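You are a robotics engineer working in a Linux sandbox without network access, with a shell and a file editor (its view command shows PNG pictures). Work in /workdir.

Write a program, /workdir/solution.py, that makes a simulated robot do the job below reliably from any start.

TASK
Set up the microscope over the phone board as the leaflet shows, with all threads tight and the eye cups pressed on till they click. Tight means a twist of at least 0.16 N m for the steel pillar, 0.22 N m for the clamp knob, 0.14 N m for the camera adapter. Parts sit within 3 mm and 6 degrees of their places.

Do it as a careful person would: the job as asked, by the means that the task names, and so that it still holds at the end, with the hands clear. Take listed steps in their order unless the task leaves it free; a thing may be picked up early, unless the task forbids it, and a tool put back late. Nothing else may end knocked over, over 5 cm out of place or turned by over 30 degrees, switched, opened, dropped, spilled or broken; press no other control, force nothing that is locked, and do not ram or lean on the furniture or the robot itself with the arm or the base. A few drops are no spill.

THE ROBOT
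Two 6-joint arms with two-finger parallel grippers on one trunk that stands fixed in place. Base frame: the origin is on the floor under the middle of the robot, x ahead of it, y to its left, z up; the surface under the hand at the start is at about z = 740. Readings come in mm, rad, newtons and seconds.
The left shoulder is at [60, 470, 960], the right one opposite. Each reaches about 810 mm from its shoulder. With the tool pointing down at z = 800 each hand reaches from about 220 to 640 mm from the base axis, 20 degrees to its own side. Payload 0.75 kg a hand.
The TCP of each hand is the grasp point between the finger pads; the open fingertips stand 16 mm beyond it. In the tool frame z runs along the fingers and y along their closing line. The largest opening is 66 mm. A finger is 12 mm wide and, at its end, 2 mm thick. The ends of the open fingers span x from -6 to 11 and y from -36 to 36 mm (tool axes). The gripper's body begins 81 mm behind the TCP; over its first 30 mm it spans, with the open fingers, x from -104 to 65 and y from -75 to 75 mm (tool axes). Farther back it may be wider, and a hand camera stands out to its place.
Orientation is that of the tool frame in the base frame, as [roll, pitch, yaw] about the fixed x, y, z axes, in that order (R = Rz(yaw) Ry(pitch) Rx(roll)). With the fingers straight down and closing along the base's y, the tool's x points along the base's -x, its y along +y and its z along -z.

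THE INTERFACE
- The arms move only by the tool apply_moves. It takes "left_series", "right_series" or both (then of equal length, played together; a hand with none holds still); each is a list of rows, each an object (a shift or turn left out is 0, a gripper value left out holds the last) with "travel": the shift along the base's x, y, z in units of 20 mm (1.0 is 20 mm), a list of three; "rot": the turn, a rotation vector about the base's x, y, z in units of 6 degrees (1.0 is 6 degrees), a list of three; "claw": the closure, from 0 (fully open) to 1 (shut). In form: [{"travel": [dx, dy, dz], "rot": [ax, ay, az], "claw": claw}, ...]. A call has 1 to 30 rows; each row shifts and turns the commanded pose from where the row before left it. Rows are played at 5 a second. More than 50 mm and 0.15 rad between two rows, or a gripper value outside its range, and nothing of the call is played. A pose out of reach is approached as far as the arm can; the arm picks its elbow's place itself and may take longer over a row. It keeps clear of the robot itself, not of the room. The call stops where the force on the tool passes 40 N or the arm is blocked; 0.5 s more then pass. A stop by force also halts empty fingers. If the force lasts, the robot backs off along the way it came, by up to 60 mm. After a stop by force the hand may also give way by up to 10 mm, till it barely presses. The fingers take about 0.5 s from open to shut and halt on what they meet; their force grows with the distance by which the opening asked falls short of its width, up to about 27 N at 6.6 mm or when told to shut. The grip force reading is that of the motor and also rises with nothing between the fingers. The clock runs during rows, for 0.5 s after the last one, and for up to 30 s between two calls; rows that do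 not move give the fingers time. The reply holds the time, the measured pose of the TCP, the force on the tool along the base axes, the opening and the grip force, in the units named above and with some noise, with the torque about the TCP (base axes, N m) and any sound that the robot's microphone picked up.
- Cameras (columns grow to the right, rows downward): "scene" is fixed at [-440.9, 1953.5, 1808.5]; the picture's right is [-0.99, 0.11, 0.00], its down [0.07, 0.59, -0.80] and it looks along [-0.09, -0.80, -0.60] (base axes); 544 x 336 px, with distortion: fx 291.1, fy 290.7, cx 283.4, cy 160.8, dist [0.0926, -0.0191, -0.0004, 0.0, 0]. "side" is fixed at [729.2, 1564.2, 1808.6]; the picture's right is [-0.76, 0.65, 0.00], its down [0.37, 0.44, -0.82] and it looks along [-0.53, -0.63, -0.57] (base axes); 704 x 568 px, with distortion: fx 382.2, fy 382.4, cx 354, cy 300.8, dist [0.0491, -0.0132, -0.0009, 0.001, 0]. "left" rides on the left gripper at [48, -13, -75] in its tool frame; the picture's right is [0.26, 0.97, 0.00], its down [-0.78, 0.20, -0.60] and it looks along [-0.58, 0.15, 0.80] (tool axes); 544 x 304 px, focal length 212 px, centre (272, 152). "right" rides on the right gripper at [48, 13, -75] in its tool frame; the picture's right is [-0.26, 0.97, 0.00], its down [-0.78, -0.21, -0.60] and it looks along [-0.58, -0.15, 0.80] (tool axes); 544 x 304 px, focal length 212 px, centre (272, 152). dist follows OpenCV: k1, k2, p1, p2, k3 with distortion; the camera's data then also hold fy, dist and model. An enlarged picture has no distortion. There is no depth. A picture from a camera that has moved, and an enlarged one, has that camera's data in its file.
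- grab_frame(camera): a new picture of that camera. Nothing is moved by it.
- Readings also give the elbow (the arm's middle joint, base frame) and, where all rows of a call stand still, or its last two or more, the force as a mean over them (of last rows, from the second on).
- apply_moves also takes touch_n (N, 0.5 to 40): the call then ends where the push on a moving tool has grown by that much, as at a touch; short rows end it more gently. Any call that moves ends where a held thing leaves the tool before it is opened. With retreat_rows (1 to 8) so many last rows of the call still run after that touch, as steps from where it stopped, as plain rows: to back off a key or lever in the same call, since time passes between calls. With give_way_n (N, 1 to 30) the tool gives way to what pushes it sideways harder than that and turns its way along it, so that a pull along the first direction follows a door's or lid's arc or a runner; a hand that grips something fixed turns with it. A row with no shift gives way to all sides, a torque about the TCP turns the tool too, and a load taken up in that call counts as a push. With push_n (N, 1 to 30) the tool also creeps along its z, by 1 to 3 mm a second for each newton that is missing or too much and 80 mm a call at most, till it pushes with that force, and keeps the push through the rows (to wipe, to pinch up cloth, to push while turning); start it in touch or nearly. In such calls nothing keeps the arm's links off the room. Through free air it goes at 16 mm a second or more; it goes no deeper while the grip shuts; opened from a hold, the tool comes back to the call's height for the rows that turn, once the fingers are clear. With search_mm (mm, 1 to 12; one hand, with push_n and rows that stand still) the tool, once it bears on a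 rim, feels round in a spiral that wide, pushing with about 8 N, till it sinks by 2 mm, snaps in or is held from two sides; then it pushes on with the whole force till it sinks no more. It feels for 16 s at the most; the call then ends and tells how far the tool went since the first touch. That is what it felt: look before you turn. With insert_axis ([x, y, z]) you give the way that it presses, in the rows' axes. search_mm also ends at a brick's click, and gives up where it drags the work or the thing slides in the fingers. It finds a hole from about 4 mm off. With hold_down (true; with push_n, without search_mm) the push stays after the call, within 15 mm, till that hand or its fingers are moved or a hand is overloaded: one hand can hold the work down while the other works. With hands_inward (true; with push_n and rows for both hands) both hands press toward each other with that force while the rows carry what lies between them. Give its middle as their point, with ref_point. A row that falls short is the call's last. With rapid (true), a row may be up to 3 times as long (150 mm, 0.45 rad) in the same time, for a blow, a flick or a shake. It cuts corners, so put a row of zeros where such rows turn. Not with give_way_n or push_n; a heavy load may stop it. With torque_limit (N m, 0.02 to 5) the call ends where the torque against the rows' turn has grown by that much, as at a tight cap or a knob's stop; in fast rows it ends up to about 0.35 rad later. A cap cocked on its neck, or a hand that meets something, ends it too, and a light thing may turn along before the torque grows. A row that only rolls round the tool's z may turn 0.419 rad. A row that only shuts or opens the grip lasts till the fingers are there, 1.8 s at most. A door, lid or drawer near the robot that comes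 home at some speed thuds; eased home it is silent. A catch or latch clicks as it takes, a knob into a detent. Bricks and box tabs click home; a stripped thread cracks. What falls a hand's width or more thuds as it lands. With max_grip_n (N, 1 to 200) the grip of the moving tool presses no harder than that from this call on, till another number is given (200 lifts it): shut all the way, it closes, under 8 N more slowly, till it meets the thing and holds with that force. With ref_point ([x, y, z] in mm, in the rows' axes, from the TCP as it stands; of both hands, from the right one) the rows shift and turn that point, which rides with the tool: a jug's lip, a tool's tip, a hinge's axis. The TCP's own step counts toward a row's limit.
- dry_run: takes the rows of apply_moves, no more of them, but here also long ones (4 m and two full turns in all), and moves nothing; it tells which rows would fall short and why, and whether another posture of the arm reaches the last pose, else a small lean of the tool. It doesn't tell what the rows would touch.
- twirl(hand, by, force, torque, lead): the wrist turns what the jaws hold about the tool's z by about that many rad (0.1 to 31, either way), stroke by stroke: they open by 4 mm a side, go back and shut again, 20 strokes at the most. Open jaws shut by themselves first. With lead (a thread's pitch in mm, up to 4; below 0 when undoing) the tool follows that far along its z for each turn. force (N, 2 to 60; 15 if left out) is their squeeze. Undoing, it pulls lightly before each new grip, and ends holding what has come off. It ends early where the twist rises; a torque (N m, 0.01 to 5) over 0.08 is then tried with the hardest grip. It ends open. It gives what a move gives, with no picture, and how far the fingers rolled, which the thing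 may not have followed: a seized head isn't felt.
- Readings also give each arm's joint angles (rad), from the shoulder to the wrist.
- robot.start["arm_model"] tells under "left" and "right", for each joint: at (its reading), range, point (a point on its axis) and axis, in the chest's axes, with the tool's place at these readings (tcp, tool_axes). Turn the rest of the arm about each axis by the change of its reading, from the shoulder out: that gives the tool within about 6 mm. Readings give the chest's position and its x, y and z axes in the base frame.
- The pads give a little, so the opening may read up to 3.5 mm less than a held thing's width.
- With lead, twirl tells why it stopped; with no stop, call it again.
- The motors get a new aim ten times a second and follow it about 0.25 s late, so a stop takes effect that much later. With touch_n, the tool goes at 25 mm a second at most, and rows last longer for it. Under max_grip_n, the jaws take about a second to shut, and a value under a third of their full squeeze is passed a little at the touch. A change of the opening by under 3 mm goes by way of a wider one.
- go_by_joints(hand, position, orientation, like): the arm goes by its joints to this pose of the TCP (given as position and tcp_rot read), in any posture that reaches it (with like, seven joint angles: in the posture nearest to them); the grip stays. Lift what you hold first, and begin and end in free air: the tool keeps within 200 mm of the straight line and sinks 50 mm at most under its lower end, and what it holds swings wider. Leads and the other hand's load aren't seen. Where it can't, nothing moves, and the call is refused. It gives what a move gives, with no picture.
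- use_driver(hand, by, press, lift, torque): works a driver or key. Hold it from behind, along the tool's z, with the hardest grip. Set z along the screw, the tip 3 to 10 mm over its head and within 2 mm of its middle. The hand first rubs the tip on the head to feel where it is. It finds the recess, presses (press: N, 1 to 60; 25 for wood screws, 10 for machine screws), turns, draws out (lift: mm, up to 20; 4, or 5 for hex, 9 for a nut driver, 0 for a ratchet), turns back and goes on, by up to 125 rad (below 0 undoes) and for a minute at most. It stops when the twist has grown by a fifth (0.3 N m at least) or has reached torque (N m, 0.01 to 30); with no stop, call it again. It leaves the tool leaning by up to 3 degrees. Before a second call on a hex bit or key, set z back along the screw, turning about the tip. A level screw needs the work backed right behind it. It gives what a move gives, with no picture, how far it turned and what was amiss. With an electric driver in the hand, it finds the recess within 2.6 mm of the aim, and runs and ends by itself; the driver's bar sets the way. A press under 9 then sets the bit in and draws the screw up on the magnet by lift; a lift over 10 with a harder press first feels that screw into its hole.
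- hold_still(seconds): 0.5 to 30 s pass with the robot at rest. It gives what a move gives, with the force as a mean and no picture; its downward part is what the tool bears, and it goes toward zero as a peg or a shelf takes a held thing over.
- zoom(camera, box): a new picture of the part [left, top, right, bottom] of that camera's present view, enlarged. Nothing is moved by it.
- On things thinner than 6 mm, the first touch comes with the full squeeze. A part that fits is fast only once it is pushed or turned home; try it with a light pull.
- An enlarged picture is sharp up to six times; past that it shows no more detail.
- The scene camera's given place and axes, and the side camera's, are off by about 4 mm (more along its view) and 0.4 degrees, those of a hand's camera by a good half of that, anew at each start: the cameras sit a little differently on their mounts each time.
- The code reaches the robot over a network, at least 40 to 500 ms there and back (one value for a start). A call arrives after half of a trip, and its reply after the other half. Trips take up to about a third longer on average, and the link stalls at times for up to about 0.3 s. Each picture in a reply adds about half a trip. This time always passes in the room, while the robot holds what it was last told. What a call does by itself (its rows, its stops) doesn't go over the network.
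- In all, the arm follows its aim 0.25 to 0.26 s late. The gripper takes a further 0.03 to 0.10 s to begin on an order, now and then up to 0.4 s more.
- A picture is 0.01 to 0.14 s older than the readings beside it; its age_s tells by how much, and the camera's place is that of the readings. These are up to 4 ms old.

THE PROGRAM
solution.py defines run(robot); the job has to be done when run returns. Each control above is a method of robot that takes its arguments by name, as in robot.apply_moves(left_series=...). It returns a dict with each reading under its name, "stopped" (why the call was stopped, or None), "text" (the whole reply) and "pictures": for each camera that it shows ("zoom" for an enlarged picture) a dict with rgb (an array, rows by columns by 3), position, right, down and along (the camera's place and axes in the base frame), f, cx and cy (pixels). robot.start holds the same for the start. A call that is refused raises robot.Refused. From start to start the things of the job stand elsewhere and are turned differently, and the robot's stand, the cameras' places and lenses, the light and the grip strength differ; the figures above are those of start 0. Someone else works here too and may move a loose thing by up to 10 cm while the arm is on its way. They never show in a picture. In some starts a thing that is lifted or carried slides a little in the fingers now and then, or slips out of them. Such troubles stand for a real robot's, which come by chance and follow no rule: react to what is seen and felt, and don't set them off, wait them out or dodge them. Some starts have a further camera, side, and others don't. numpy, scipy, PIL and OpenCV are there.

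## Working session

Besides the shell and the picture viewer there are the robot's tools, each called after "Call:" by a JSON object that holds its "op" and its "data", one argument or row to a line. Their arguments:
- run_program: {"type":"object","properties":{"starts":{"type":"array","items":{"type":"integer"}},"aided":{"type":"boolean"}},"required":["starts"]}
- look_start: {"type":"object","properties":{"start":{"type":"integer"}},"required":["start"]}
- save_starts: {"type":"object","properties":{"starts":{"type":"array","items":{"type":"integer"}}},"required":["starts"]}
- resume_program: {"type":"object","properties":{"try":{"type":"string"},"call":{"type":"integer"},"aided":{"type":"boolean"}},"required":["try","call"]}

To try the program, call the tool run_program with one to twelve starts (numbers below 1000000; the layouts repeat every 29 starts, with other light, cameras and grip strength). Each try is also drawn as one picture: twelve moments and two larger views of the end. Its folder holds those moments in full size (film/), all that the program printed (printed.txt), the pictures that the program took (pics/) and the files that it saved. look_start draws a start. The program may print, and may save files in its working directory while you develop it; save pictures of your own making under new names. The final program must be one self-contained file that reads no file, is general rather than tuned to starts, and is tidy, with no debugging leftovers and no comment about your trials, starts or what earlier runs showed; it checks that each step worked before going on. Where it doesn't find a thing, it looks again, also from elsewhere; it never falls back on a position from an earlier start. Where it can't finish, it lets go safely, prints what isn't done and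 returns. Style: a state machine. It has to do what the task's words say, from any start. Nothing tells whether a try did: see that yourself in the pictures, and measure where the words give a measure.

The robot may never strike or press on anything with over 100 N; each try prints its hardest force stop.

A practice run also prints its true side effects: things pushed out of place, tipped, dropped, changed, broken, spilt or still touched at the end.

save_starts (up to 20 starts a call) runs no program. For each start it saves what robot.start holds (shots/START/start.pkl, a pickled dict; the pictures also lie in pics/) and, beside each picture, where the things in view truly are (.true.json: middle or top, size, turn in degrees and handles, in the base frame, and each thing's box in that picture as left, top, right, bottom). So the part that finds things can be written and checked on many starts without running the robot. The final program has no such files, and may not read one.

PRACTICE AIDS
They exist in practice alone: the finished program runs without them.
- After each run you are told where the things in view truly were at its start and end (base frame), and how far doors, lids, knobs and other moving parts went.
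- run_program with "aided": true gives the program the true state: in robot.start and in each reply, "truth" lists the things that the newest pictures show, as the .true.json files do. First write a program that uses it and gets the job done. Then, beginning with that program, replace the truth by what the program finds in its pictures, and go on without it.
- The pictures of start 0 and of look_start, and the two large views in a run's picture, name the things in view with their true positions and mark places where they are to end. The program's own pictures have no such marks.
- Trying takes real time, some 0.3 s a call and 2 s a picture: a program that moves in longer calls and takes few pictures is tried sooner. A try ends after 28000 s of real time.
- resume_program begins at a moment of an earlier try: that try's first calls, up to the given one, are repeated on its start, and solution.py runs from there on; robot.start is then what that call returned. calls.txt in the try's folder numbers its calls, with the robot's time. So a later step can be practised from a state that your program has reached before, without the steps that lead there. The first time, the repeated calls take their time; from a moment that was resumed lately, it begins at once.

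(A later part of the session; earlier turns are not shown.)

```bash
cd /workdir; cat src/80_skills.py
```

```text
# --------------------------------------------------------------------------
# Skills: looking, taking, fitting, screwing
# --------------------------------------------------------------------------

class Lost(Trouble):
    """A thing is not where it was thought to be."""


class Grip:
    """A part between the fingers, at the pose T in the tool frame."""

    def __init__(self, thing, hold, T):
        self.thing, self.hold, self.T, self.weight = thing, hold, T, thing.weight

    def balls(self):
        patches = self.thing.shape.patches[::3]
        return np.c_[apply(self.T, patches[:, :3] - 2 * patches[:, 3:6]), np.full(len(patches), 3.0)]


class Eyes:
    """Measures poses with a hand's camera. They come out in that arm's own reckoning,
    so what is left of its calibration errors cancels."""

    LITTLE, ENOUGH = 10, 30

    def __init__(self, scene):
        self.scene = scene

    def on_table(self, arm, thing):
        picture = arm.snap(thing.corners(14))
        seen = Thing(thing.name, thing.T)
        fit = Fit([picture], [seen], [looseness(seen, 3.5, 5.0)], [t for t in self.scene.things if t is not thing])
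        fit.run()
        note("table", thing.name, fit.share(seen), offset(thing.T, seen.T) * D6, fit=fit)  # DEV
        if fit.share(seen) < 0.5:
            raise Lost(f"the {thing.name} is not where it was")
        ray, sunk = seen.middle - picture.T[:3, 3], TABLE - 0.5 - seen.bottom()
        thing.T = pose(p=ray / ray[2] * sunk) @ seen.T if lying(seen.T) and sunk > 0 else seen.T
        return thing.T

    def in_hand(self, arm, picture):
        """Measures how the part sits between the fingers, where it may have slid or swung."""
        grip, best = arm.held, (0.0, None)
        others = [t for t in self.scene.things if t is not grip.thing]
        for slack, swing in ((1, 0), (3, 0), (3, 18), (3, -18), (3, 40), (3, -40), (3, 65), (3, -65)):
            pad = picture.tool @ grip.hold.pad
            seen = Body(grip.thing.shape, pad @ turn_y(swing * DEG) @ inv(grip.hold.pad) @ grip.T)
            cov = np.diag((np.array([1.5 * slack, 0.4, 1.5 * slack, DEG, 3 * DEG * slack, 1.2 * DEG]) ** 2))
            fit = Fit([picture], [seen], [Unknown(pad, cov, [seen])], others)
            fit.run()
            T = unspun(grip.thing, inv(picture.tool) @ seen.T, grip.T)
            note("hand", grip.thing.name, slack, swing, fit.share(seen), offset(grip.T, T) * D6, "open", arm.opening, fit=fit)  # DEV
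            if fit.share(seen) > best[0] + 0.04:
                best = fit.share(seen), T
            if best[0] > (0.68 if slack == 1 else 0.56):
                break
        if best[0] < 0.45:
            raise Trouble(f"the {grip.thing.name} is not seen in the hand")
        grip.T = best[1]

    def on_stand(self, arm, picture, thing, play, certain=False, swing=0.0):
        """Fits the picture to the stand, with each part within its play and the swivels within `swing`
        degrees more, and lets the stand follow what was seen. Returns one thing's pose for this arm and
        its pose on its host. Too little showing of it or, where it is `certain` to be there, of the
        whole stand, counts as a loss."""
        camera, scene = picture.T, self.scene
        stand = {t: Body(t.shape, t.T) for t in scene.stand()}
        others = [stand.get(t, t) for t in scene.things if not (arm.held and t is arm.held.thing)]
        picture.blockers = self.blockers(arm)
        about, movers = pose(p=picture.tool[:3, 3]), {}
        for mover in [t for t in stand if t is thing or t.name in PLAY]:
            riders = [stand[t] for t in stand if mover in t.chain()]
            if mover is thing or sum(picture.outline(rider, others)[3].sum() for rider in riders) > 3:
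                turns = swing * (1 + SWIVELS.index(mover.name)) if mover.name in SWIVELS else 0
                cov = (play if mover is thing else PLAY[mover.name]) + spread(0, 0, 0, turns)
                movers[mover] = Unknown(mover.T, cov, riders)
                for host in set(mover.chain()[1:]) & set(movers):
                    movers[host].children.append(movers[mover])
        unknowns = [Unknown(about, spread(1.5, 1.2, 0.3, 0.5), [picture])] + list(movers.values())
        if thing is scene.base and play[0, 0] > 4:
            unknowns.append(unknowns.pop(0))
        fit, seen = Fit([picture], list(stand.values()), unknowns, others), stand[thing]
        if play[0, 0] > 50:
            fit.glance(0)
        fit.run()
        T, change = unspun(thing, seen.T, movers[thing].start), camera @ inv(picture.T)
        note("stand", thing.name, fit.share(seen), fit.share(*stand.values()), "of %.0f" % fit.support.get(id(seen), (0, 0))[1], "arm", offset(thing.T, change @ thing.T) * D6, "play", offset(movers[thing].start, T) * D6, "swivel", np.array([offset(u.start, u.T)[5] / DEG for t, u in movers.items() if t.name in SWIVELS]), fit=fit)  # DEV
        picture.T = camera
        if (fit.share(*stand.values()) if certain else fit.share(seen)) < 0.45:
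            raise Lost(f"the {thing.name} is not where it was")
        for mover, unknown in movers.items():
            if mover is scene.base or mover.name in PLAY:
                scene.follow(mover, offset(unknown.start, unknown.T))
        scene.slide(change, about[:3, 3], 0.7)
        return change @ T, thing.host and inv(stand[thing.host].T) @ T

    def track(self, arm, picture, thing):
        """The pose of a part of the stand for this arm, or None where too little shows to tell."""
        play = PLAY.get(thing.name, spread(0.3, 0.3, 0.15, 0.05))
        sight = self.sight(arm, picture.q, *self.scene.stand())
        for swing in (0.0, 4.0) if sight > self.LITTLE else ():
            with contextlib.suppress(Lost):
                return self.on_stand(arm, picture, thing, play, True, swing)[0]
        if sight > self.ENOUGH:
            raise Lost(f"the {thing.name} is not where it was")

    @staticmethod
    def blockers(arm):
        """What rides with the hand's camera, in its axes."""
        back = inv(arm.mount())
        load = [Body(arm.held.thing.shape, back @ arm.held.T, 0.8)] if arm.held else []
        return finger_bodies(back, arm.opening) + load

    def sight(self, arm, q, *things):
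        """How much of the things' edges the hand's camera would show at this posture."""
        others = [t for t in self.scene.things if not (arm.held and t is arm.held.thing)]
        picture = arm.rig.blank(arm.camera(q), self.blockers(arm))
        return sum(picture.outline(thing, others)[3].sum() for thing in things)

    def view(self, arm, things, near, far, margin):
        """A picture of the things from a nearby spot that shows much of each."""
        corners = np.vstack([thing.corners(margin) for thing in things])
        postures = self.scene.viewpoints(arm, corners.mean(0), near, far, arm.opening, 58 * DEG)
        postures = sorted(postures, key=lambda q: norm((q - arm.goal) * LEVERS))[:48:4]
        if not postures:
            raise Lost(f"the {arm.name} arm has nowhere to look at the {things[0].name} from")
        self.scene.go(arm, max(postures, key=lambda q: np.prod([1 + self.sight(arm, q, t) for t in things])))
        return arm.snap(corners)

    def find_stand(self, arm):
        """Measures the whole stand anew, since twisting and pressing shift the base and turn the swivels."""
        base = self.scene.base
        chief = [base] + [t for t in self.scene.stand() if t.name in SWIVELS]
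        for reach in (4.0, 4.0, 15.0, 30.0):
            with contextlib.suppress(Lost):
                picture = self.view(arm, chief, 220, 320, 2 * reach)
                self.on_stand(arm, picture, base, spread(reach, 0.3, 0.1, reach / 2), swing=4.0)
                return self.on_stand(arm, picture, base, spread(1, 0.3, 0.1, 0.5))
        raise Trouble("the base is not where it was")


def unspun(thing, T, like):
    """A round thing's turn about its axis cannot be seen, so it keeps the one it had."""
    return T @ turn_z(-offset(like, T)[5]) if thing.name in ROUND else T


class Hands:
    def __init__(self, scene):
        self.scene, self.eyes = scene, Eyes(scene)

    @staticmethod
    def holds(arm, width):
        return width - 5 < arm.opening < width + 2.5

    def close(self, arm, width):
        arm.fingers(width + 2, 0)
        note("close", arm.opening, width, arm.grip)  # DEV
        if not self.holds(arm, width):
            raise Lost("the fingers did not close on the part")

    def locate(self, arm, thing):
        if not thing.host:
            return self.eyes.on_table(arm, thing)
        return self.eyes.on_stand(arm, arm.snap(thing.corners(20)), thing, spread(1, 2, 1.5, 2))[0]

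    @staticmethod
    def approach(arm, tool, gap):
        """Brings the open hand to a pose that is `gap` over what the part lies on. The last bit of a low
        way is crept, and taken again a little higher if the fingers bear on that."""
        arm.reach(tool @ shift(0, 0, -BACK / 2), 4.0)
        if gap > 4:
            return arm.reach(tool, 1.1, 40)
        tool = shift(0, 0, np.clip(0.3 - gap, 0, 3)) @ tool
        for limit in (1.6, 2.0, 2.5, 5.0):
            arm.reach(tool @ shift(0, 0, -6), 2.0, 40)
            with contextlib.suppress(Blocked):
                arm.slide(tool, 14)
                note("crept", gap, (arm.tool() - tool)[:3, 3], arm.miss(), arm.force)  # DEV
                if arm.miss() < limit:
                    return
            lag = (arm.tool() - tool)[2, 3]
            if lag > 1.4:
                tool = shift(0, 0, min(lag - 0.7, 1.2)) @ tool
            else:
                arm.correct(0.25)
        raise Blocked(f"something is in the {arm.name} hand's way")

    def seize(self, leg):
        """Closes the hand on the part where it is, and returns that pose."""
        arm, thing, grasp = leg.arm, leg.thing, leg.pick @ leg.hold.T
        self.scene.go(arm, arm.solve(thing.T @ grasp @ shift(0, 0, -BACK)), leg.hold.opening)
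        T = self.locate(arm, thing)
        middles, radii = arm.balls(arm.solve(T @ grasp)[None], leg.hold.opening)
        floor = Thing(thing.name, T).bottom() if leg.source.shallow else TABLE
        self.approach(arm, T @ grasp, (middles[..., 2] - radii).min() - floor)
        self.close(arm, leg.hold.width)
        held = inv(arm.tool()) @ T @ leg.pick
        held[1, 3] -= (held @ leg.hold.T @ leg.hold.pad)[1, 3]
        arm.held = Grip(thing, leg.hold, held)
        return T

    def take(self, leg):
        arm, thing = leg.arm, leg.thing
        self.seize(leg)
        self.scene.mount(thing, None, None)
        thing.turned, thing.twists = 0.0, []
        if not leg.source.host and strain(arm.goal, arm.load) > HARD:
            self.haul(arm)
        arm.slide(leg.source.lifted(leg.source.rise + 25) @ arm.tool(arm.goal), 45)
        note("lifted lag", (arm.goal - arm.q) * 1000, arm.force)  # DEV
        self.look_at_load(arm)

    def haul(self, arm):
        """Draws a load that is too heavy to be raised so far out over the table, till it no longer is."""
        start = shift(0, 0, 4) @ arm.tool(arm.goal)
        inward, ways = unit((arm.shoulder - start[:3, 3]) * (1, 1, 0)), []
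        for angle in range(-60, 61, 15):
            way = arm.solve(np.array([pose(p=d * apply(turn_z(angle * DEG), inward)) @ start for d in range(0, 170, 6)]))
            way = way[:np.argmax(strain(way, arm.load) < EASY) + 1]
            if len(way) > 1 and leeway(way).min() > 0:
                gaps = self.scene.gaps(*arm.balls(way, arm.opening, arm.held.balls()), self.scene.obstacles(arm.held.thing))
                ways.append((min(gaps[1:].min(initial=15), 15) - len(way) / 4, gaps.min(), way))
        merit, gap, way = max(ways, key=lambda each: each[0], default=(0, 0, None))
        note("haul", merit, gap, 0 if way is None else len(way), strain(arm.goal, arm.load))  # DEV
        if gap > 0:
            arm.follow(arm.timed(np.vstack([arm.goal, way]), 25))

    def look_at_load(self, arm, picture=None):
        grip = arm.held
        picture = picture or arm.snap(Body(grip.thing.shape, arm.tool() @ grip.T).corners(6))
        if not self.holds(arm, grip.hold.width):
            raise Lost(f"the {grip.thing.name} slipped out")
        self.eyes.in_hand(arm, picture)

    def look(self, leg):
        """Measures the held part and its place in one picture."""
        arm, place = leg.arm, leg.target
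        mouth = apply(place.T, list(itertools.product((-32, 32), (-32, 32), (place.rise - 22, place.rise))))
        picture = arm.snap(np.vstack([mouth, Body(leg.thing.shape, arm.tool() @ arm.held.T).corners(5)]))
        self.look_at_load(arm, picture)
        host = self.eyes.track(arm, picture, place.host) if place.host else None
        leg.goal = leg.sighted = leg.sighted if host is None else host @ place.seat @ leg.put

    def hover(self, leg):
        """Brings the part over its place, by way of a spot from which the camera sees that place."""
        arm, place = leg.arm, leg.target
        above = place.lifted(place.rise + 16) @ place.T @ leg.put @ inv(arm.held.T)
        back = unit((arm.mount()[:3, 2] @ above[:3, :3].T) * (-1, -1, 0))
        spots = arm.solve(np.array([pose(p=d * (apply(turn_z(a * DEG), back) + 0.2 * UP)) @ above for d, a in (
            (0, 0), (30, 0), (45, 70), (45, -70), (60, 0), (80, 70), (80, -70), (125, 80), (125, -80))]))
        usable = (leeway(spots) > 0.1) & (self.scene.room(arm, spots, arm.opening) > 6)
        sights = np.array([self.eyes.sight(arm, q, place.host) if place.host else 0 for q in spots]) * usable
        spot = np.argmax(sights >= min(0.6 * sights.max(), 40))
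        note("sights", sights)  # DEV
        if place.host and self.eyes.sight(arm, spots[spot], *self.scene.stand()) < self.eyes.ENOUGH:
            self.eyes.find_stand(arm)
        leg.sighted = place.T @ leg.put
        self.scene.go(arm, spots[spot])
        self.look(leg)
        if spot:
            self.scene.go(arm, self.way_in(leg)[0])
            self.look_at_load(arm)
        self.way_in(leg)

    def way_in(self, leg):
        """The postures over, at and in the part's place, as the part now sits in the hand."""
        arm, place = leg.arm, leg.target
        lifts = np.array([place.lifted(height) for height in (place.rise + 16, place.rise, 0)])
        way, known = (arm.solve(lifts @ goal @ inv(arm.held.T)) for goal in (leg.goal, place.T @ leg.put))
        leg.gap = self.scene.gaps(*arm.balls(known, leg.hold.width + 2), self.scene.obstacles(leg.thing)).min()
        if leeway(way).min() < -0.03 or leg.gap < (-3.5 if place.host else -10):
            leg.tries += 2
            raise Trouble(f"the {leg.thing.name} sits badly in the hand")
        return way

    @staticmethod
    def lower(leg):
        """Sets the part down on the table, or as low as the fingers let it."""
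        bottom = shift(0, 0, max(-leg.gap, 0)) @ leg.tool(0)
        leg.arm.reach(shift(0, 0, 4) @ bottom, 2.5)
        with contextlib.suppress(Blocked):
            leg.arm.slide(shift(0, 0, -1.5) @ bottom, 12)
        if (leg.arm.tool() - bottom)[2, 3] > 8:
            raise Blocked(f"something lies under the {leg.thing.name}")

    def insert(self, leg):
        """Feels the part into its place. Where it bears on the rim, it is lifted and tried a little aside."""
        arm, place = leg.arm, leg.target
        for k in range(6 if place.shallow else 12):
            side = 0.65 * np.sqrt(max(k - 1, 0)) * np.array([np.cos(2.4 * k), np.sin(2.4 * k)]) * (not place.shallow)
            leg.goal = leg.goal @ shift(*side, 0)
            self.descend(leg)
            note("try", k, side, leg.foot())  # DEV
            if self.lay(leg) if place.shallow else self.feed(leg, 6 + 4 * (k > 5)):
                return
            arm.slide(leg.tool(place.rise + 13), 35)
            arm.sync()
            self.look(leg)
        raise Trouble(f"the {leg.thing.name} does not go in")

    @staticmethod
    def descend(leg):
        """Comes down to just over the rim in steps, each of which takes out some of the last one's miss."""
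        for height in (8, 4.5, 2, 5, 2, 5, 2):
            leg.arm.slide(leg.tool(leg.target.rise + height), 30)
            leg.arm.correct(0.4)
            if height < 3 and norm(leg.foot()[:2]) < 1.2:
                break

    def lay(self, leg):
        """Lowers a flat part between its rims, as far as the fingers let it, and sees whether it got there."""
        with contextlib.suppress(Blocked):
            leg.arm.slide(leg.tool(max(-leg.gap - 0.8, -2)), 10)
        self.look(leg)
        foot, rise = leg.foot(), leg.target.rise
        note("  lay", foot, leg.gap, leg.arm.force)  # DEV
        return abs(foot[:2]).max() < 0.55 + 0.2 * rise and foot[2] < max(0.4 + rise / 2, 1.8 - leg.gap)

    def feed(self, leg, most):
        """Moves the part down its axis, giving way to the sides. Where it is held up, the hand pushes
        harder, on the rim with a little over `most` newtons; tells whether the part got home."""
        arm, place, force = leg.arm, leg.target, 0.0
        height, bottom, deep = place.rise, place.catch, place.rise - 5
        for _ in range(16):
            step = 16 if height < deep else 2
            try:
                arm.slide(leg.tool(max(height - step, bottom - 1)), 8 + step,
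                          push=-force * leg.goal[:3, 2] if force else None)
            except Blocked:
                force += 3.5
            before, height = height, leg.foot()[2]
            note("  feed", force, leg.foot(), offset(leg.goal, arm.tool() @ arm.held.T)[3:] / DEG, arm.force, arm.opening)  # DEV
            if not self.holds(arm, leg.hold.width):
                raise Lost(f"the {leg.thing.name} slipped out")
            sinks = height < before - 0.4 * min(step, 3)
            if (force and sinks) or height < deep:
                leg.comply()
            if sinks:
                force = min(force, 3.5)
            elif force > 3 and height < bottom + min(2.5, 0.5 + (place.rise - bottom) / 3):
                return True
            elif force > (10 if height < deep else most):
                return False
            else:
                force += 3.5
        return False

    def press(self, leg, heard):
        """Presses the part on, harder each time, till the robot has heard more clicks than before."""
        for force in (5, 9, 13):
            if leg.arm.rig.clicks > heard:
                break
            leg.arm.slide(leg.tool(0), 12, push=-force * leg.goal[:3, 2])
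            note("press", force, leg.foot(), leg.arm.force, leg.arm.rig.clicks)  # DEV
        return leg.arm.rig.clicks > heard

    def align(self, leg):
        """Grips the head and moves it, with the focus arm, to where it belongs over the base."""
        arm, head, force = leg.arm, leg.thing, 0.0
        correction = inv(head.T) @ leg.target.T
        leg.goal = self.seize(leg) @ correction
        arm.held.weight = 0.0
        for _ in range(14):
            arm.slide(leg.tool(0), 20, push=force * leg.goal[:3, 1])
            miss = leg.foot()[1]
            note("  align", force, leg.foot(), offset(leg.goal, arm.tool() @ arm.held.T)[3:] / DEG, arm.force)  # DEV
            if abs(miss) < 0.4:
                break
            force = np.clip(force * (force * miss < 0) - np.clip(0.7 * miss, -1.5, 1.5), -8, 8)
        self.let_go(leg)

    def let_go(self, leg):
        """Eases off, opens and draws back."""
        arm, grip = leg.arm, leg.arm.held
        here = arm.tool()
        grip.thing.T, arm.held = here @ grip.T, None
        arm.fingers(grip.hold.opening)
        arm.slide(here @ shift(0, 0, -BACK), 50)

    def withdraw(self, leg):
        """Draws a carried part out of its place, or the open hand off the part."""
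        arm = leg.arm
        if self.carries(leg):
            depth = leg.target.rise - leg.foot()[2] if leg.target.host else 0.0
            if norm(leg.foot()[:2]) < 15 and depth > -14:
                tops = [leg.target.lifted(depth + more) @ arm.tool() for more in (16, 10, 4)]
                arm.slide(next((top for top in tops if leeway(arm.solve(top)) > -0.05), tops[-1]), 35)
            return
        if arm.held and not leg.thing.host:
            leg.thing.T = arm.tool() @ arm.held.T
        arm.held = None
        arm.fingers(leg.hold.opening)
        if leg.thing.shape.distance(apply(inv(leg.thing.T) @ arm.tool(), [TIP * UP]))[0] < 12:
            with contextlib.suppress(Trouble):
                arm.slide(arm.tool() @ shift(0, 0, -BACK), 50)

    def carries(self, leg):
        return bool(leg.arm.held) and not leg.thing.host and self.holds(leg.arm, leg.hold.width)


class Screwing:
    """Turns a part in by swinging the whole hand round its axis, stroke by stroke. The joints'
    friction shows in the twist that is read, so the twist counts from what the free turns gave."""

    PIECE, PROBE = 33 * DEG, 11 * DEG

    def __init__(self, hands, leg):
        self.hands, self.leg, self.arm, self.scene = hands, leg, leg.arm, hands.scene
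        self.thing, self.lead = leg.thing, leg.target.pitch / (2 * np.pi)
        self.mount()
        on, back = swings(self.scene, self.arm, leg.thing, leg.hold, leg.goal, leg.target.catch)
        self.low, self.high = -min(on[0], 170 * DEG), min(back[0], 170 * DEG)
        note("sweep", self.low / DEG, self.high / DEG)  # DEV
        if self.high - self.low < 30 * DEG:
            raise Trouble(f"there is no room to turn the {leg.thing.name}")

    def mount(self):
        self.scene.mount(self.thing, self.leg.target.host, self.leg.target.seat @ shift(0, 0, self.height))

    def grasp(self, angle, height):
        return self.leg.goal @ shift(0, 0, height) @ turn_z(angle) @ self.leg.hold.T

    @property
    def angle(self):
        return heading(inv(self.leg.goal) @ self.arm.tool() @ inv(self.leg.hold.T))

    @property
    def height(self):
        return max(self.leg.target.catch - self.lead * self.thing.turned, 0)

    def rise(self, k):
        """By how much the k-th twist from the end exceeds that of the free turns near its angle."""
        if len(self.thing.twists) < 10:
            return 0.0
        angles, twists, heights = np.array(self.thing.twists).T
        free = np.flatnonzero(heights[:-3] > 0.2)
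        near = free[np.argsort(abs(angles[free] - angles[-k]))[:max(6, len(free) // 3)]]
        return twists[-k] - np.median(twists[near])

    def homeward(self):
        """A small shift against the swing of the focus arm, if the thread rides on that."""
        for host in self.leg.target.host.chain():
            if host.name == "focus arm":
                return host.T[:3, 1] * np.clip(45 * heading(host.seat), -2, 2)
        return np.zeros(3)

    def tight(self):
        """Whether the twist is well over the one asked for, or has been over it time and again."""
        rises = np.array([self.rise(k) for k in range(1, 11)]) / self.leg.target.twist
        return (rises[:3].min() > 0.6 and rises[:3].mean() > 1.35) or (rises > 1.15).sum() > 3

    def stroke(self):
        """One swing in pieces, short ones where the twist rises; tells whether the part is tight."""
        arm, leg = self.arm, self.leg
        start, first, done = inv(leg.goal) @ arm.tool(), self.angle, 0.0
        way = inv(leg.goal)[:3, :3] @ self.homeward()
        while first - done > self.low + 3 * DEG:
            left = first - done - self.low
            piece = left / np.ceil(left / (self.PROBE if self.rise(1) > 0.55 * leg.target.twist else self.PIECE))
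            path = arm.solve(np.array([leg.goal @ pose(p=way * min(a, 1) - self.lead * a * UP) @ turn_z(-a) @ start
                                       for a in done + np.linspace(0, piece, 10)]))
            arm.follow(arm.timed(path, 150), push=-2.5 * UP)
            done, self.thing.turned = done + piece, self.thing.turned + piece
            lever = (arm.tool() - leg.goal)[:3, 3] / 1000
            self.thing.twists.append((first - done, arm.moment[2] + np.cross(lever, arm.force)[2], self.height))
            note("  piece %.0f at %.0f twist %.2f rise %.2f" % (self.thing.turned / DEG, (first - done) / DEG, self.thing.twists[-1][1], self.rise(1)), (arm.tool() - arm.tool(arm.goal))[:3, 3], arm.opening)  # DEV
            if self.tight():
                return True
            if not self.hands.holds(arm, leg.hold.width):
                break
        return False

    def regrip(self):
        """Lets go, swings back, finds the axis again and closes on it."""
        arm, leg, thing = self.arm, self.leg, self.leg.thing
        arm.held = None
        self.mount()
        arm.fingers(leg.hold.width + 14)
        path = arm.solve(np.array([self.grasp(a, self.height) for a in np.linspace(self.angle, self.high, 30)]))
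        arm.follow(arm.timed(path, 230))
        with contextlib.suppress(Lost):
            own, seat = self.hands.eyes.on_stand(arm, arm.snap(thing.corners(25)), thing, spread(0.3, 1.2, 0.1, 0.01),
                                                 swing=1.5)
            note("height", self.height, (inv(leg.target.seat) @ seat)[2, 3], truth(thing.name))  # DEV
            leg.goal = leg.goal @ shift(*apply(inv(leg.goal) @ own, leg.hold.point)[:2], 0)
        arm.reach(self.grasp(self.high, self.height), 2.0)
        self.hands.close(arm, leg.hold.width)
        point = apply(leg.goal, leg.hold.point + self.height * UP)
        leg.goal = pose(p=-apply(inv(arm.tool()), point)[1] * arm.tool()[:3, 1] * (1, 1, 0)) @ leg.goal
        arm.held = Grip(thing, leg.hold, inv(arm.tool()) @ leg.goal @ shift(0, 0, self.height))
        arm.held.weight = 0.0

    def run(self):
        most = max(self.leg.target.catch / self.lead, self.thing.turned - 2 * np.pi) + 4 * np.pi
        self.arm.held.weight *= 0.5
        while not self.stroke():
            if self.thing.turned > most:
                raise Trouble(f"the {self.leg.thing.name} does not get tight")
            self.regrip()
```

```bash
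cd /workdir; cat src/90_job.py
```

```text
# --------------------------------------------------------------------------
# The job
# --------------------------------------------------------------------------

class Step:
    """One part of the leaflet: `on` is the number of the step that brings its host, or None for the base."""

    def __init__(self, name, on, seat, rise, **fastening):
        self.name, self.on, self.seat, self.rise, self.fastening = name, on, seat, rise, fastening
        self.thing, self.done, self.fast = None, False, False


def leaflet():
    return [
        Step("stage mat", None, shift(STAGE_X, 0, PLATE), 3),
        Step("phone board", 0, shift(0, 0, 8), 1.2),
        Step("spot lamp", None, shift(STAGE_X, SOCKET_Y, SOCKET_FLOOR) @ turn_z(-90 * DEG), 15.3),
        Step("spot lamp", None, shift(STAGE_X, -SOCKET_Y, SOCKET_FLOOR) @ turn_z(90 * DEG), 15.3),
        Step("steel pillar", None, shift(STUD_X, 0, PLATE), 14.2, catch=6.3, pitch=1.5, twist=0.16),
        Step("red collar", 4, shift(0, 0, 95.3), 64),
        Step("focus arm", 4, shift(0, 0, 120.3), 39),
        Step("brass washer", 4, shift(0, 0, 160.3), 12.7),
        Step("clamp knob", 4, shift(0, 0, 165.3), 8.5, catch=6.9, pitch=1.25, twist=0.22),
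        Step("microscope head", 6, shift(RING_X, 0, -26), 44),
        Step("camera adapter", 9, shift(PORT_X, 0, 110), 8.2, catch=4.2, pitch=1.5, twist=0.14),
        Step("blue camera", 10, shift(0, 0, 14), 20),
        Step("eyepiece", 9, TUBES[0] @ shift(0, 0, -23), 23),
        Step("eyepiece", 9, TUBES[1] @ shift(0, 0, -23), 23),
        Step("eye cup", 12, shift(0, 0, 44), 6, click=True),
        Step("eye cup", 13, shift(0, 0, 44), 6, click=True),
    ]


HEAD, ADAPTER = 9, 10


class Job:
    """A state machine: each state is a method that returns the name of the next one."""

    PATIENCE = 7

    def __init__(self, robot):
        self.rig, self.scene, self.steps = Rig(robot), Scene(), leaflet()
        self.planner, self.hands = Planner(self.rig, self.scene), Hands(self.scene)
        self.state, self.calibration, self.bare, self.step, self.leg = "find_base", None, None, None, None
        self.edges, self.cleared, self.alignments, self.mishaps, self.clicks = None, False, 0, 0, 0

    def run(self):
        while self.state:
            self.advance()

    def advance(self):
        try:
            self.state = getattr(self, self.state)()
        except Trouble as trouble:
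            print(f"In the state '{self.state}': {trouble}.")
            note("TROUBLE", self.state, trouble)  # DEV
            self.mishaps += 1
            if self.mishaps > self.PATIENCE:
                self.state = {"give_up": "finish", "finish": None}.get(self.state, "give_up")
            elif self.leg and self.state != "finish":
                self.state = "recover"

    def find_base(self):
        rig, scene, arm = self.rig, self.scene, self.rig.right
        scene.blocks = [block((185, -900, 700), (900, 900, 915)), block((680, -900, 700), (1000, 900, 1030)),
                        block((-200, -900, 700), (1000, -610, 1600))]
        for each in rig.arms:
            each.sync()
        for spot in ((480, -110), (440, -250), (440, 20), (560, -110)):
            scene.go(arm, self.nearest_view(arm, scene.viewpoints(arm, np.r_[spot, TABLE], 310, 370, OPEN)), OPEN)
            picture = arm.snap()
            start = picture.T
            for _, T, _ in Search([picture], [], np.array([185.0, -700.0])).candidates("base", RESTS["base"], lambda cells: cells[..., 0] < 700, 4):
                self.scene.base, picture.T = Thing("base", T), start
                self.calibration = Calibration(rig, self.scene.base)
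                if self.calibration.learn(arm, picture):
                    return "calibrate"
        raise Trouble("the base was not found")

    @staticmethod
    def nearest_view(arm, postures):
        if not len(postures):
            raise Trouble(f"the {arm.name} arm has nowhere to look from")
        return min(postures, key=lambda q: norm((q - arm.goal) * LEVERS) + 1500 * arm.camera(q)[2, 2])

    def calibrate(self):
        scene, calibration = self.scene, self.calibration
        for arm in self.rig.arms:
            for _ in range(14):
                postures = scene.viewpoints(arm, self.scene.base.middle, 240, 380, OPEN, 55 * DEG)
                scene.go(arm, calibration.most_telling(arm, postures), OPEN)
                calibration.learn(arm, arm.snap(self.scene.base.corners(10 if calibration.count(arm) > 2 else 45)))
                if calibration.count(arm, fingers=True) < 2:
                    calibration.learn_fingers(arm, arm.snap(box=[136, 40, 408, 192]))
                if calibration.count(arm) >= 7:
                    break
            else:
                raise Trouble(f"the {arm.name} arm could not be calibrated")
            note(arm.name, arm.errors[:6] / DEG, arm.errors[6:12], arm.errors[12:] / DEG, self.scene.base.T[:2, 3], heading(self.scene.base.T) / DEG)  # DEV
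        scene.things = [scene.base]
        return "survey"

    def scan(self, cells):
        """Pictures that between them show these cells of the table."""
        pictures, left = [], np.ones(len(cells), bool)
        for arm in sorted(self.rig.arms, key=lambda each: each.parked):
            other = [each for each in self.rig.arms if each is not arm][0]
            own = np.linalg.norm(cells - arm.shoulder, axis=1) < np.linalg.norm(cells - other.shoulder, axis=1) + 60
            lens = self.rig.blank(EYE, finger_bodies(inv(arm.mount()), 0), 152)
            for _ in range(8):
                wanted = cells[left & own]
                if not len(wanted):
                    break
                targets = wanted[self.scene.random.choice(len(wanted), 4)]
                postures = np.vstack([self.scene.viewpoints(arm, t, 280, 400, 0, 45 * DEG, 22 * DEG)[:40] for t in targets])
                shown = [self.shown(lens, arm.camera(q), cells) for q in postures]
                gains = [(s & left).sum() - norm((q - arm.goal) * LEVERS) / 150 for s, q in zip(shown, postures)]
                if not shown or not (shown[np.argmax(gains)] & left & own).any():
                    break
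                self.scene.go(arm, postures[np.argmax(gains)], 0)
                pictures += [arm.snap(box=[u, 0, u + 272, 152]) for u in (0, 272)]
                left &= ~shown[np.argmax(gains)]
                note("scan", arm.name, left.sum(), (left & own).sum())  # DEV
                if (left & own).sum() < 0.02 * len(cells):
                    break
        return pictures

    @staticmethod
    def shown(lens, camera, cells):
        good = np.ones(len(cells), bool)
        for points in (cells, cells + 40 * UP):
            local = apply(inv(camera), points)
            pixels = lens.project(local)
            good &= (local[:, 2] > 50) & lens.inside(pixels, 8) & (lens.sample(lens.clear * 1.0, pixels[:, None] / 2)[:, 0, 0] > 0.9)
        return good & (np.linalg.norm(local, axis=1) < 520) & (unit(camera[:3, 3] - cells)[:, 2] > 0.6)

    def look_for(self, names, where, fallen=False):
        """Scans that part of the table for the named things; returns those found and the search."""
        cells = table_grid(35, (215, -660), (740, 450)).reshape(-1, 3)
        pictures = self.scan(cells[where(cells)])
        save_survey(pictures)  # DEV
        search = Search(pictures, self.scene.things, self.edges, fallen)
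        least = max(0.52 - 0.03 * self.mishaps, 0.43)
        return search.find(names, lambda cells: where(cells) & (cells[..., 0] < 800), least), search

    def survey(self):
        scene = self.scene
        missing = Counter([step.name for step in self.steps] + ["leaflet", "lamp holder"])
        missing -= Counter(thing.name for thing in scene.things)
        found, search = self.look_for(list(missing.elements()), lambda cells: cells[..., 0] > 0)
        scene.things, self.edges = scene.things + found, search.low
        missing -= Counter(thing.name for thing in found)
        if set(missing) & set(HOLDS) or ("leaflet" in missing and not self.mishaps):
            raise Trouble("not yet found: " + ", ".join(missing))
        scene.blocks = search.blocks() + scene.blocks[1:2] * ("leaflet" in missing)
        self.bare = search.cells[cv2.erode(search.bare.astype(np.uint8), np.ones((13, 13))) > 0][::3]
        self.bare, self.mishaps = self.bare[(self.bare[:, :2] > self.edges + 35).all(1)], 0
        note("blocks", [np.r_[b.shape.low[:2], b.shape.high[:2]].astype(int).tolist() for b in self.scene.blocks])  # DEV
        return "clear"

    def loose(self):
        """The parts that still lie on the table."""
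        return [thing for thing in self.scene.things if thing.name in HOLDS and not thing.host]

    def in_the_way(self, thing, built):
        """The part that has to be moved now so that this one can be taken when its turn comes."""
        def cost(obstacles):
            return self.planner.costs(thing, Place(thing.T), obstacles).min()
        names, around = [step.name for step in self.steps], self.scene.obstacles(thing)
        turn, others = names.index(thing.name), [other for other in self.loose() if other is not thing]
        gone = [other for other in others if names.index(other.name) <= turn]
        later = cost([body for body in around if body not in gone] + built[:turn])
        others.sort(key=lambda other: norm(other.middle - thing.middle))
        for k, mover in enumerate([thing] + others[:4] if later > 7 else []):
            if cost([body for body in around if body not in others[:k]]) + 6 < later:
                return mover

    def layout(self):
        """Each step's part where the leaflet has it."""
        built = []
        for step in self.steps:
            built.append(Thing(step.name, (self.scene.base if step.on is None else built[step.on]).T @ step.seat))
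        return built

    def clear(self):
        """Moves parts aside that the growing stand or a neighbour would put out of reach."""
        built = self.layout()
        for thing in self.loose():
            mover = self.in_the_way(thing, built)
            if mover:
                self.step = next(step for step in self.steps if step.name == mover.name and not step.done)
                target = Place(self.step.seat, built[self.step.on] if self.step.on is not None else self.scene.base,
                               self.step.rise)
                away = np.min([np.linalg.norm(self.bare - T[:3, 3], axis=1) for T in (thing.T, built[4].T)], axis=0)
                cost, self.leg = self.planner.plan(mover, Place(mover.T), target, self.bare[away > 190], False)
                if np.isfinite(cost):
                    note(*self.leg.info, "aside for", thing.name)  # DEV
                    return "take"
        self.cleared = True
        return "plan"

    def place_of(self, step):
        host = self.scene.base if step.on is None else self.steps[step.on].thing
        return Place(step.seat, host, step.rise, **step.fastening)

    def plan(self):
        """Chooses the next carry."""
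        steps, self.leg = [step for step in self.steps if not step.done], None
        limit = 1.5 if self.steps[ADAPTER].done and not self.steps[ADAPTER + 1].done else 8.0 if steps else 2.1
        if self.steps[ADAPTER].done and self.alignments < 5 and self.astray() > limit + 0.2 * self.alignments:
            return "align"
        if not steps:
            return "finish"
        if not self.cleared:
            return "clear"
        steps = [step for step in steps if step.name == steps[0].name]
        free = [t for t in self.scene.named(steps[0].name) if not any(t is step.thing for step in self.steps)]
        pairs = [(step, step.thing) for step in steps if step.thing] or list(itertools.product(steps, free))
        ways = [self.way(*pair) for pair in pairs]
        costs = [cost + self.sequel(*pair, pairs) for (cost, _), pair in zip(ways, pairs)]
        self.step = pairs[np.argmin(costs)][0]
        if not np.isfinite(min(costs)):
            self.planner.daring += 1
            raise Trouble(f"no way was found to bring the {self.step.name} to its place")
        self.leg = ways[np.argmin(costs)][1]
        self.step.thing = self.leg.thing
        note(*self.leg.info)  # DEV
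        return "seize" if self.engaged(self.step, self.leg.thing) else "take"

    def way(self, step, thing):
        source = Place(thing.seat, thing.host, step.rise) if thing.host else Place(thing.T)
        return self.planner.plan(thing, source, self.place_of(step), self.bare, self.engaged(step, thing) or None)

    def sequel(self, step, thing, pairs):
        """The cost of bringing a part's twin to the other place, once this one is built in."""
        for other_step, twin in pairs:
            if other_step is not step and twin is not thing:
                last = thing.T
                self.scene.mount(thing, self.place_of(step).host, step.seat)
                cost = self.way(other_step, twin)[0]
                thing.T, thing.host, thing.seat = last, None, None
                return min(cost, 100)
        return 0

    def engaged(self, step, thing):
        """Whether the part has been turned into its thread."""
        if not (thing.host and thing.turned):
            return False
        return thing.turned < 4 * np.pi or offset(step.seat, thing.seat)[2] < self.place_of(step).catch - 1.5

    def take(self):
        self.hands.take(self.leg)
        return "hover"

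    def seize(self):
        leg = self.leg
        leg.pick = leg.put
        leg.goal = self.hands.seize(leg) @ inv(leg.thing.seat) @ leg.target.seat @ leg.put
        leg.arm.held.weight = 0.0
        return "screw"

    def hover(self):
        self.hands.hover(self.leg)
        return "put"

    def put(self):
        leg, self.clicks = self.leg, self.rig.clicks
        if not leg.target.host:
            self.hands.lower(leg)
            return "release"
        self.hands.insert(leg)
        self.scene.mount(leg.thing, leg.target.host, leg.target.seat)
        return "screw" if leg.target.twist else "press" if leg.target.click else "release"

    def screw(self):
        Screwing(self.hands, self.leg).run()
        self.leg.fast = True
        return "release"

    def press(self):
        self.leg.fast = self.hands.press(self.leg, self.clicks)
        return "release"

    def release(self):
        leg = self.leg
        self.hands.let_go(leg)
        if not leg.target.host:
            self.hands.eyes.on_table(leg.arm, leg.thing)
            return "plan"
        self.scene.mount(leg.thing, leg.target.host, leg.target.seat)
        return "check"

    def check(self):
        leg, eyes = self.leg, self.hands.eyes
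        picture = leg.arm.snap(leg.thing.corners(25))
        if leg.target.twist or leg.target.click:
            eyes.find_stand(leg.arm)
        if not self.judge(eyes.on_stand(leg.arm, picture, leg.thing, spread(1.5, 3, 2, 3))[1]):
            raise Trouble(f"the {leg.thing.name} does not seem to sit right")
        return "plan"

    def judge(self, seat):
        """Tells whether the part sits in the leg's place. A step is done once its part sits and is fast."""
        leg, step = self.leg, self.step
        miss = offset(leg.target.seat, seat)
        note("CHECK", leg.thing.name, miss * D6, truth(leg.thing.name)[-1:])  # DEV
        sits = (leg.thing.host is leg.target.host and norm(miss[:2]) < 2.8 and -3 < miss[2] < 1.9
                and norm(miss[3:5]) < 4 * DEG and (abs(miss[5]) < 4.5 * DEG or leg.thing.name in SWIVELS))
        if not sits:
            self.scene.mount(leg.thing, leg.thing.host, seat)
        elif leg.target.seat is step.seat and (leg.fast or leg.target.click or self.mishaps > 3):
            step.done, step.fast = True, leg.fast
            self.mishaps = self.alignments = self.planner.daring = 0
        return sits

    def astray(self):
        """How far the head and its eye cups are from their places over the base, at worst."""
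        points = [(0, 0, 0), (RING_X / 3, 0, 0)] + [apply(tube, (0, 0, 32)) for tube in TUBES]
        misses = apply(self.steps[HEAD].thing.T, points) - apply(self.layout()[HEAD].T, points)
        return np.linalg.norm(misses, axis=1).max()

    def align(self):
        head, self.alignments = self.steps[HEAD], self.alignments + 1
        place = Place(inv(self.scene.base.T) @ self.layout()[HEAD].T, self.scene.base)
        self.leg = self.planner.guide(head.thing, place)
        self.hands.align(self.leg)
        for step in (self.steps[head.on], head):
            self.scene.mount(step.thing, step.thing.host, step.seat)
        self.hands.eyes.find_stand(self.leg.arm)
        note("ALIGNED", self.astray(), np.array([heading(t.T) / DEG for t in (self.scene.base, self.steps[6].thing, head.thing)]), truth("focus arm"), truth("microscope head"))  # DEV
        return "plan"

    def recover(self):
        """Gets the hand clear after a mishap. A part that is still held is tried again, and then put
        down to be taken anew; any other is looked for."""
        leg, hands = self.leg, self.hands
        hands.withdraw(leg)
        if hands.carries(leg):
            hands.eyes.find_stand(leg.arm)
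            leg.tries += 1
            if not leg.target.host:
                self.bare = self.bare[np.linalg.norm(self.bare[:, :2] - leg.target.T[:2, 3], axis=1) > 60]
            if leg.tries > 1 or not leg.target.host:
                self.planner.failures.append((leg.arm, leg.goal @ leg.hold.T @ shift(0, 0, -BACK)))
                self.leg = self.planner.aside(leg, self.bare)
            return "hover"
        self.planner.failures.append((leg.arm, leg.source.T @ leg.pick @ leg.hold.T @ shift(0, 0, -BACK)))
        return "inspect" if leg.thing.host or norm((leg.thing.middle - self.scene.base.middle)[:2]) < 130 else "seek"

    def inspect(self):
        """Takes a second look at a part that should be on the stand."""
        leg, eyes, last = self.leg, self.hands.eyes, self.leg.thing.T
        eyes.find_stand(leg.arm)
        if leg.thing is self.steps[HEAD].thing and self.steps[HEAD].done:
            return "plan"
        if not leg.thing.host and leg.target.host:
            self.scene.mount(leg.thing, leg.target.host, leg.target.seat)
        for play in (spread(1.5, 3, 2, 3), spread(4, 7, 6, 8)) if leg.thing.host else ():
            with contextlib.suppress(Lost):
                self.judge(eyes.on_stand(leg.arm, eyes.view(leg.arm, [leg.thing], 130, 230, 30), leg.thing, play)[1])
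                return "plan"
        self.scene.mount(leg.thing, None, None)
        leg.thing.T = last
        return "seek"

    def seek(self):
        """Looks for a part that was moved or has fallen: round its last place first, then all over the table."""
        scene, thing = self.scene, self.leg.thing
        last, blocks, things = thing.middle[:2], scene.blocks, scene.things
        top = thing.shape.high[2] if thing.shape.high[2] > 85 else 45
        rest = scene.named("board rest") if thing.name == "phone board" else []
        scene.blocks = blocks + [block((-125, -125, 0), (125, 125, top), shift(*last, TABLE))]
        scene.things = [t for t in things if t is not thing and t not in rest]
        try:
            for reach in (150, 220, 1000):
                found = self.look_for([thing.name], lambda cells: np.linalg.norm(cells[..., :2] - last, axis=-1) < reach,
                                      True)[0]
                if found:
                    thing.T, things, self.cleared = found[0].T, scene.things + [thing] + (found[1:] or rest), False
                    return "plan"
        finally:
            scene.blocks, scene.things = blocks, things
        raise Trouble(f"the {thing.name} was not found again")

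    def give_up(self):
        """Puts down what is held, if there is a place for it."""
        if self.leg:
            self.hands.withdraw(self.leg)
            if self.hands.carries(self.leg):
                leg = self.planner.aside(self.leg, self.bare)
                self.scene.go(leg.arm, leg.arm.solve(shift(0, 0, 25) @ leg.tool(0)))
                self.hands.lower(leg)
                self.hands.let_go(leg)
        return "finish"

    def finish(self):
        for arm in self.rig.arms:
            self.scene.park(arm)

    def report(self):
        left = [f"the {step.name} is not in its place" if not step.done else f"the {step.name} may not be fast"
                for step in self.steps if not (step.done and step.fast)]
        if self.steps[ADAPTER].done and self.astray() > 3:
            left.append(f"the head stands {self.astray():.1f} mm off its place")
        print("Not done: " + "; ".join(left) + "." if left else "The microscope is set up.")


def run(robot):
    job = Job(robot)
    job.run()
    job.report()
```

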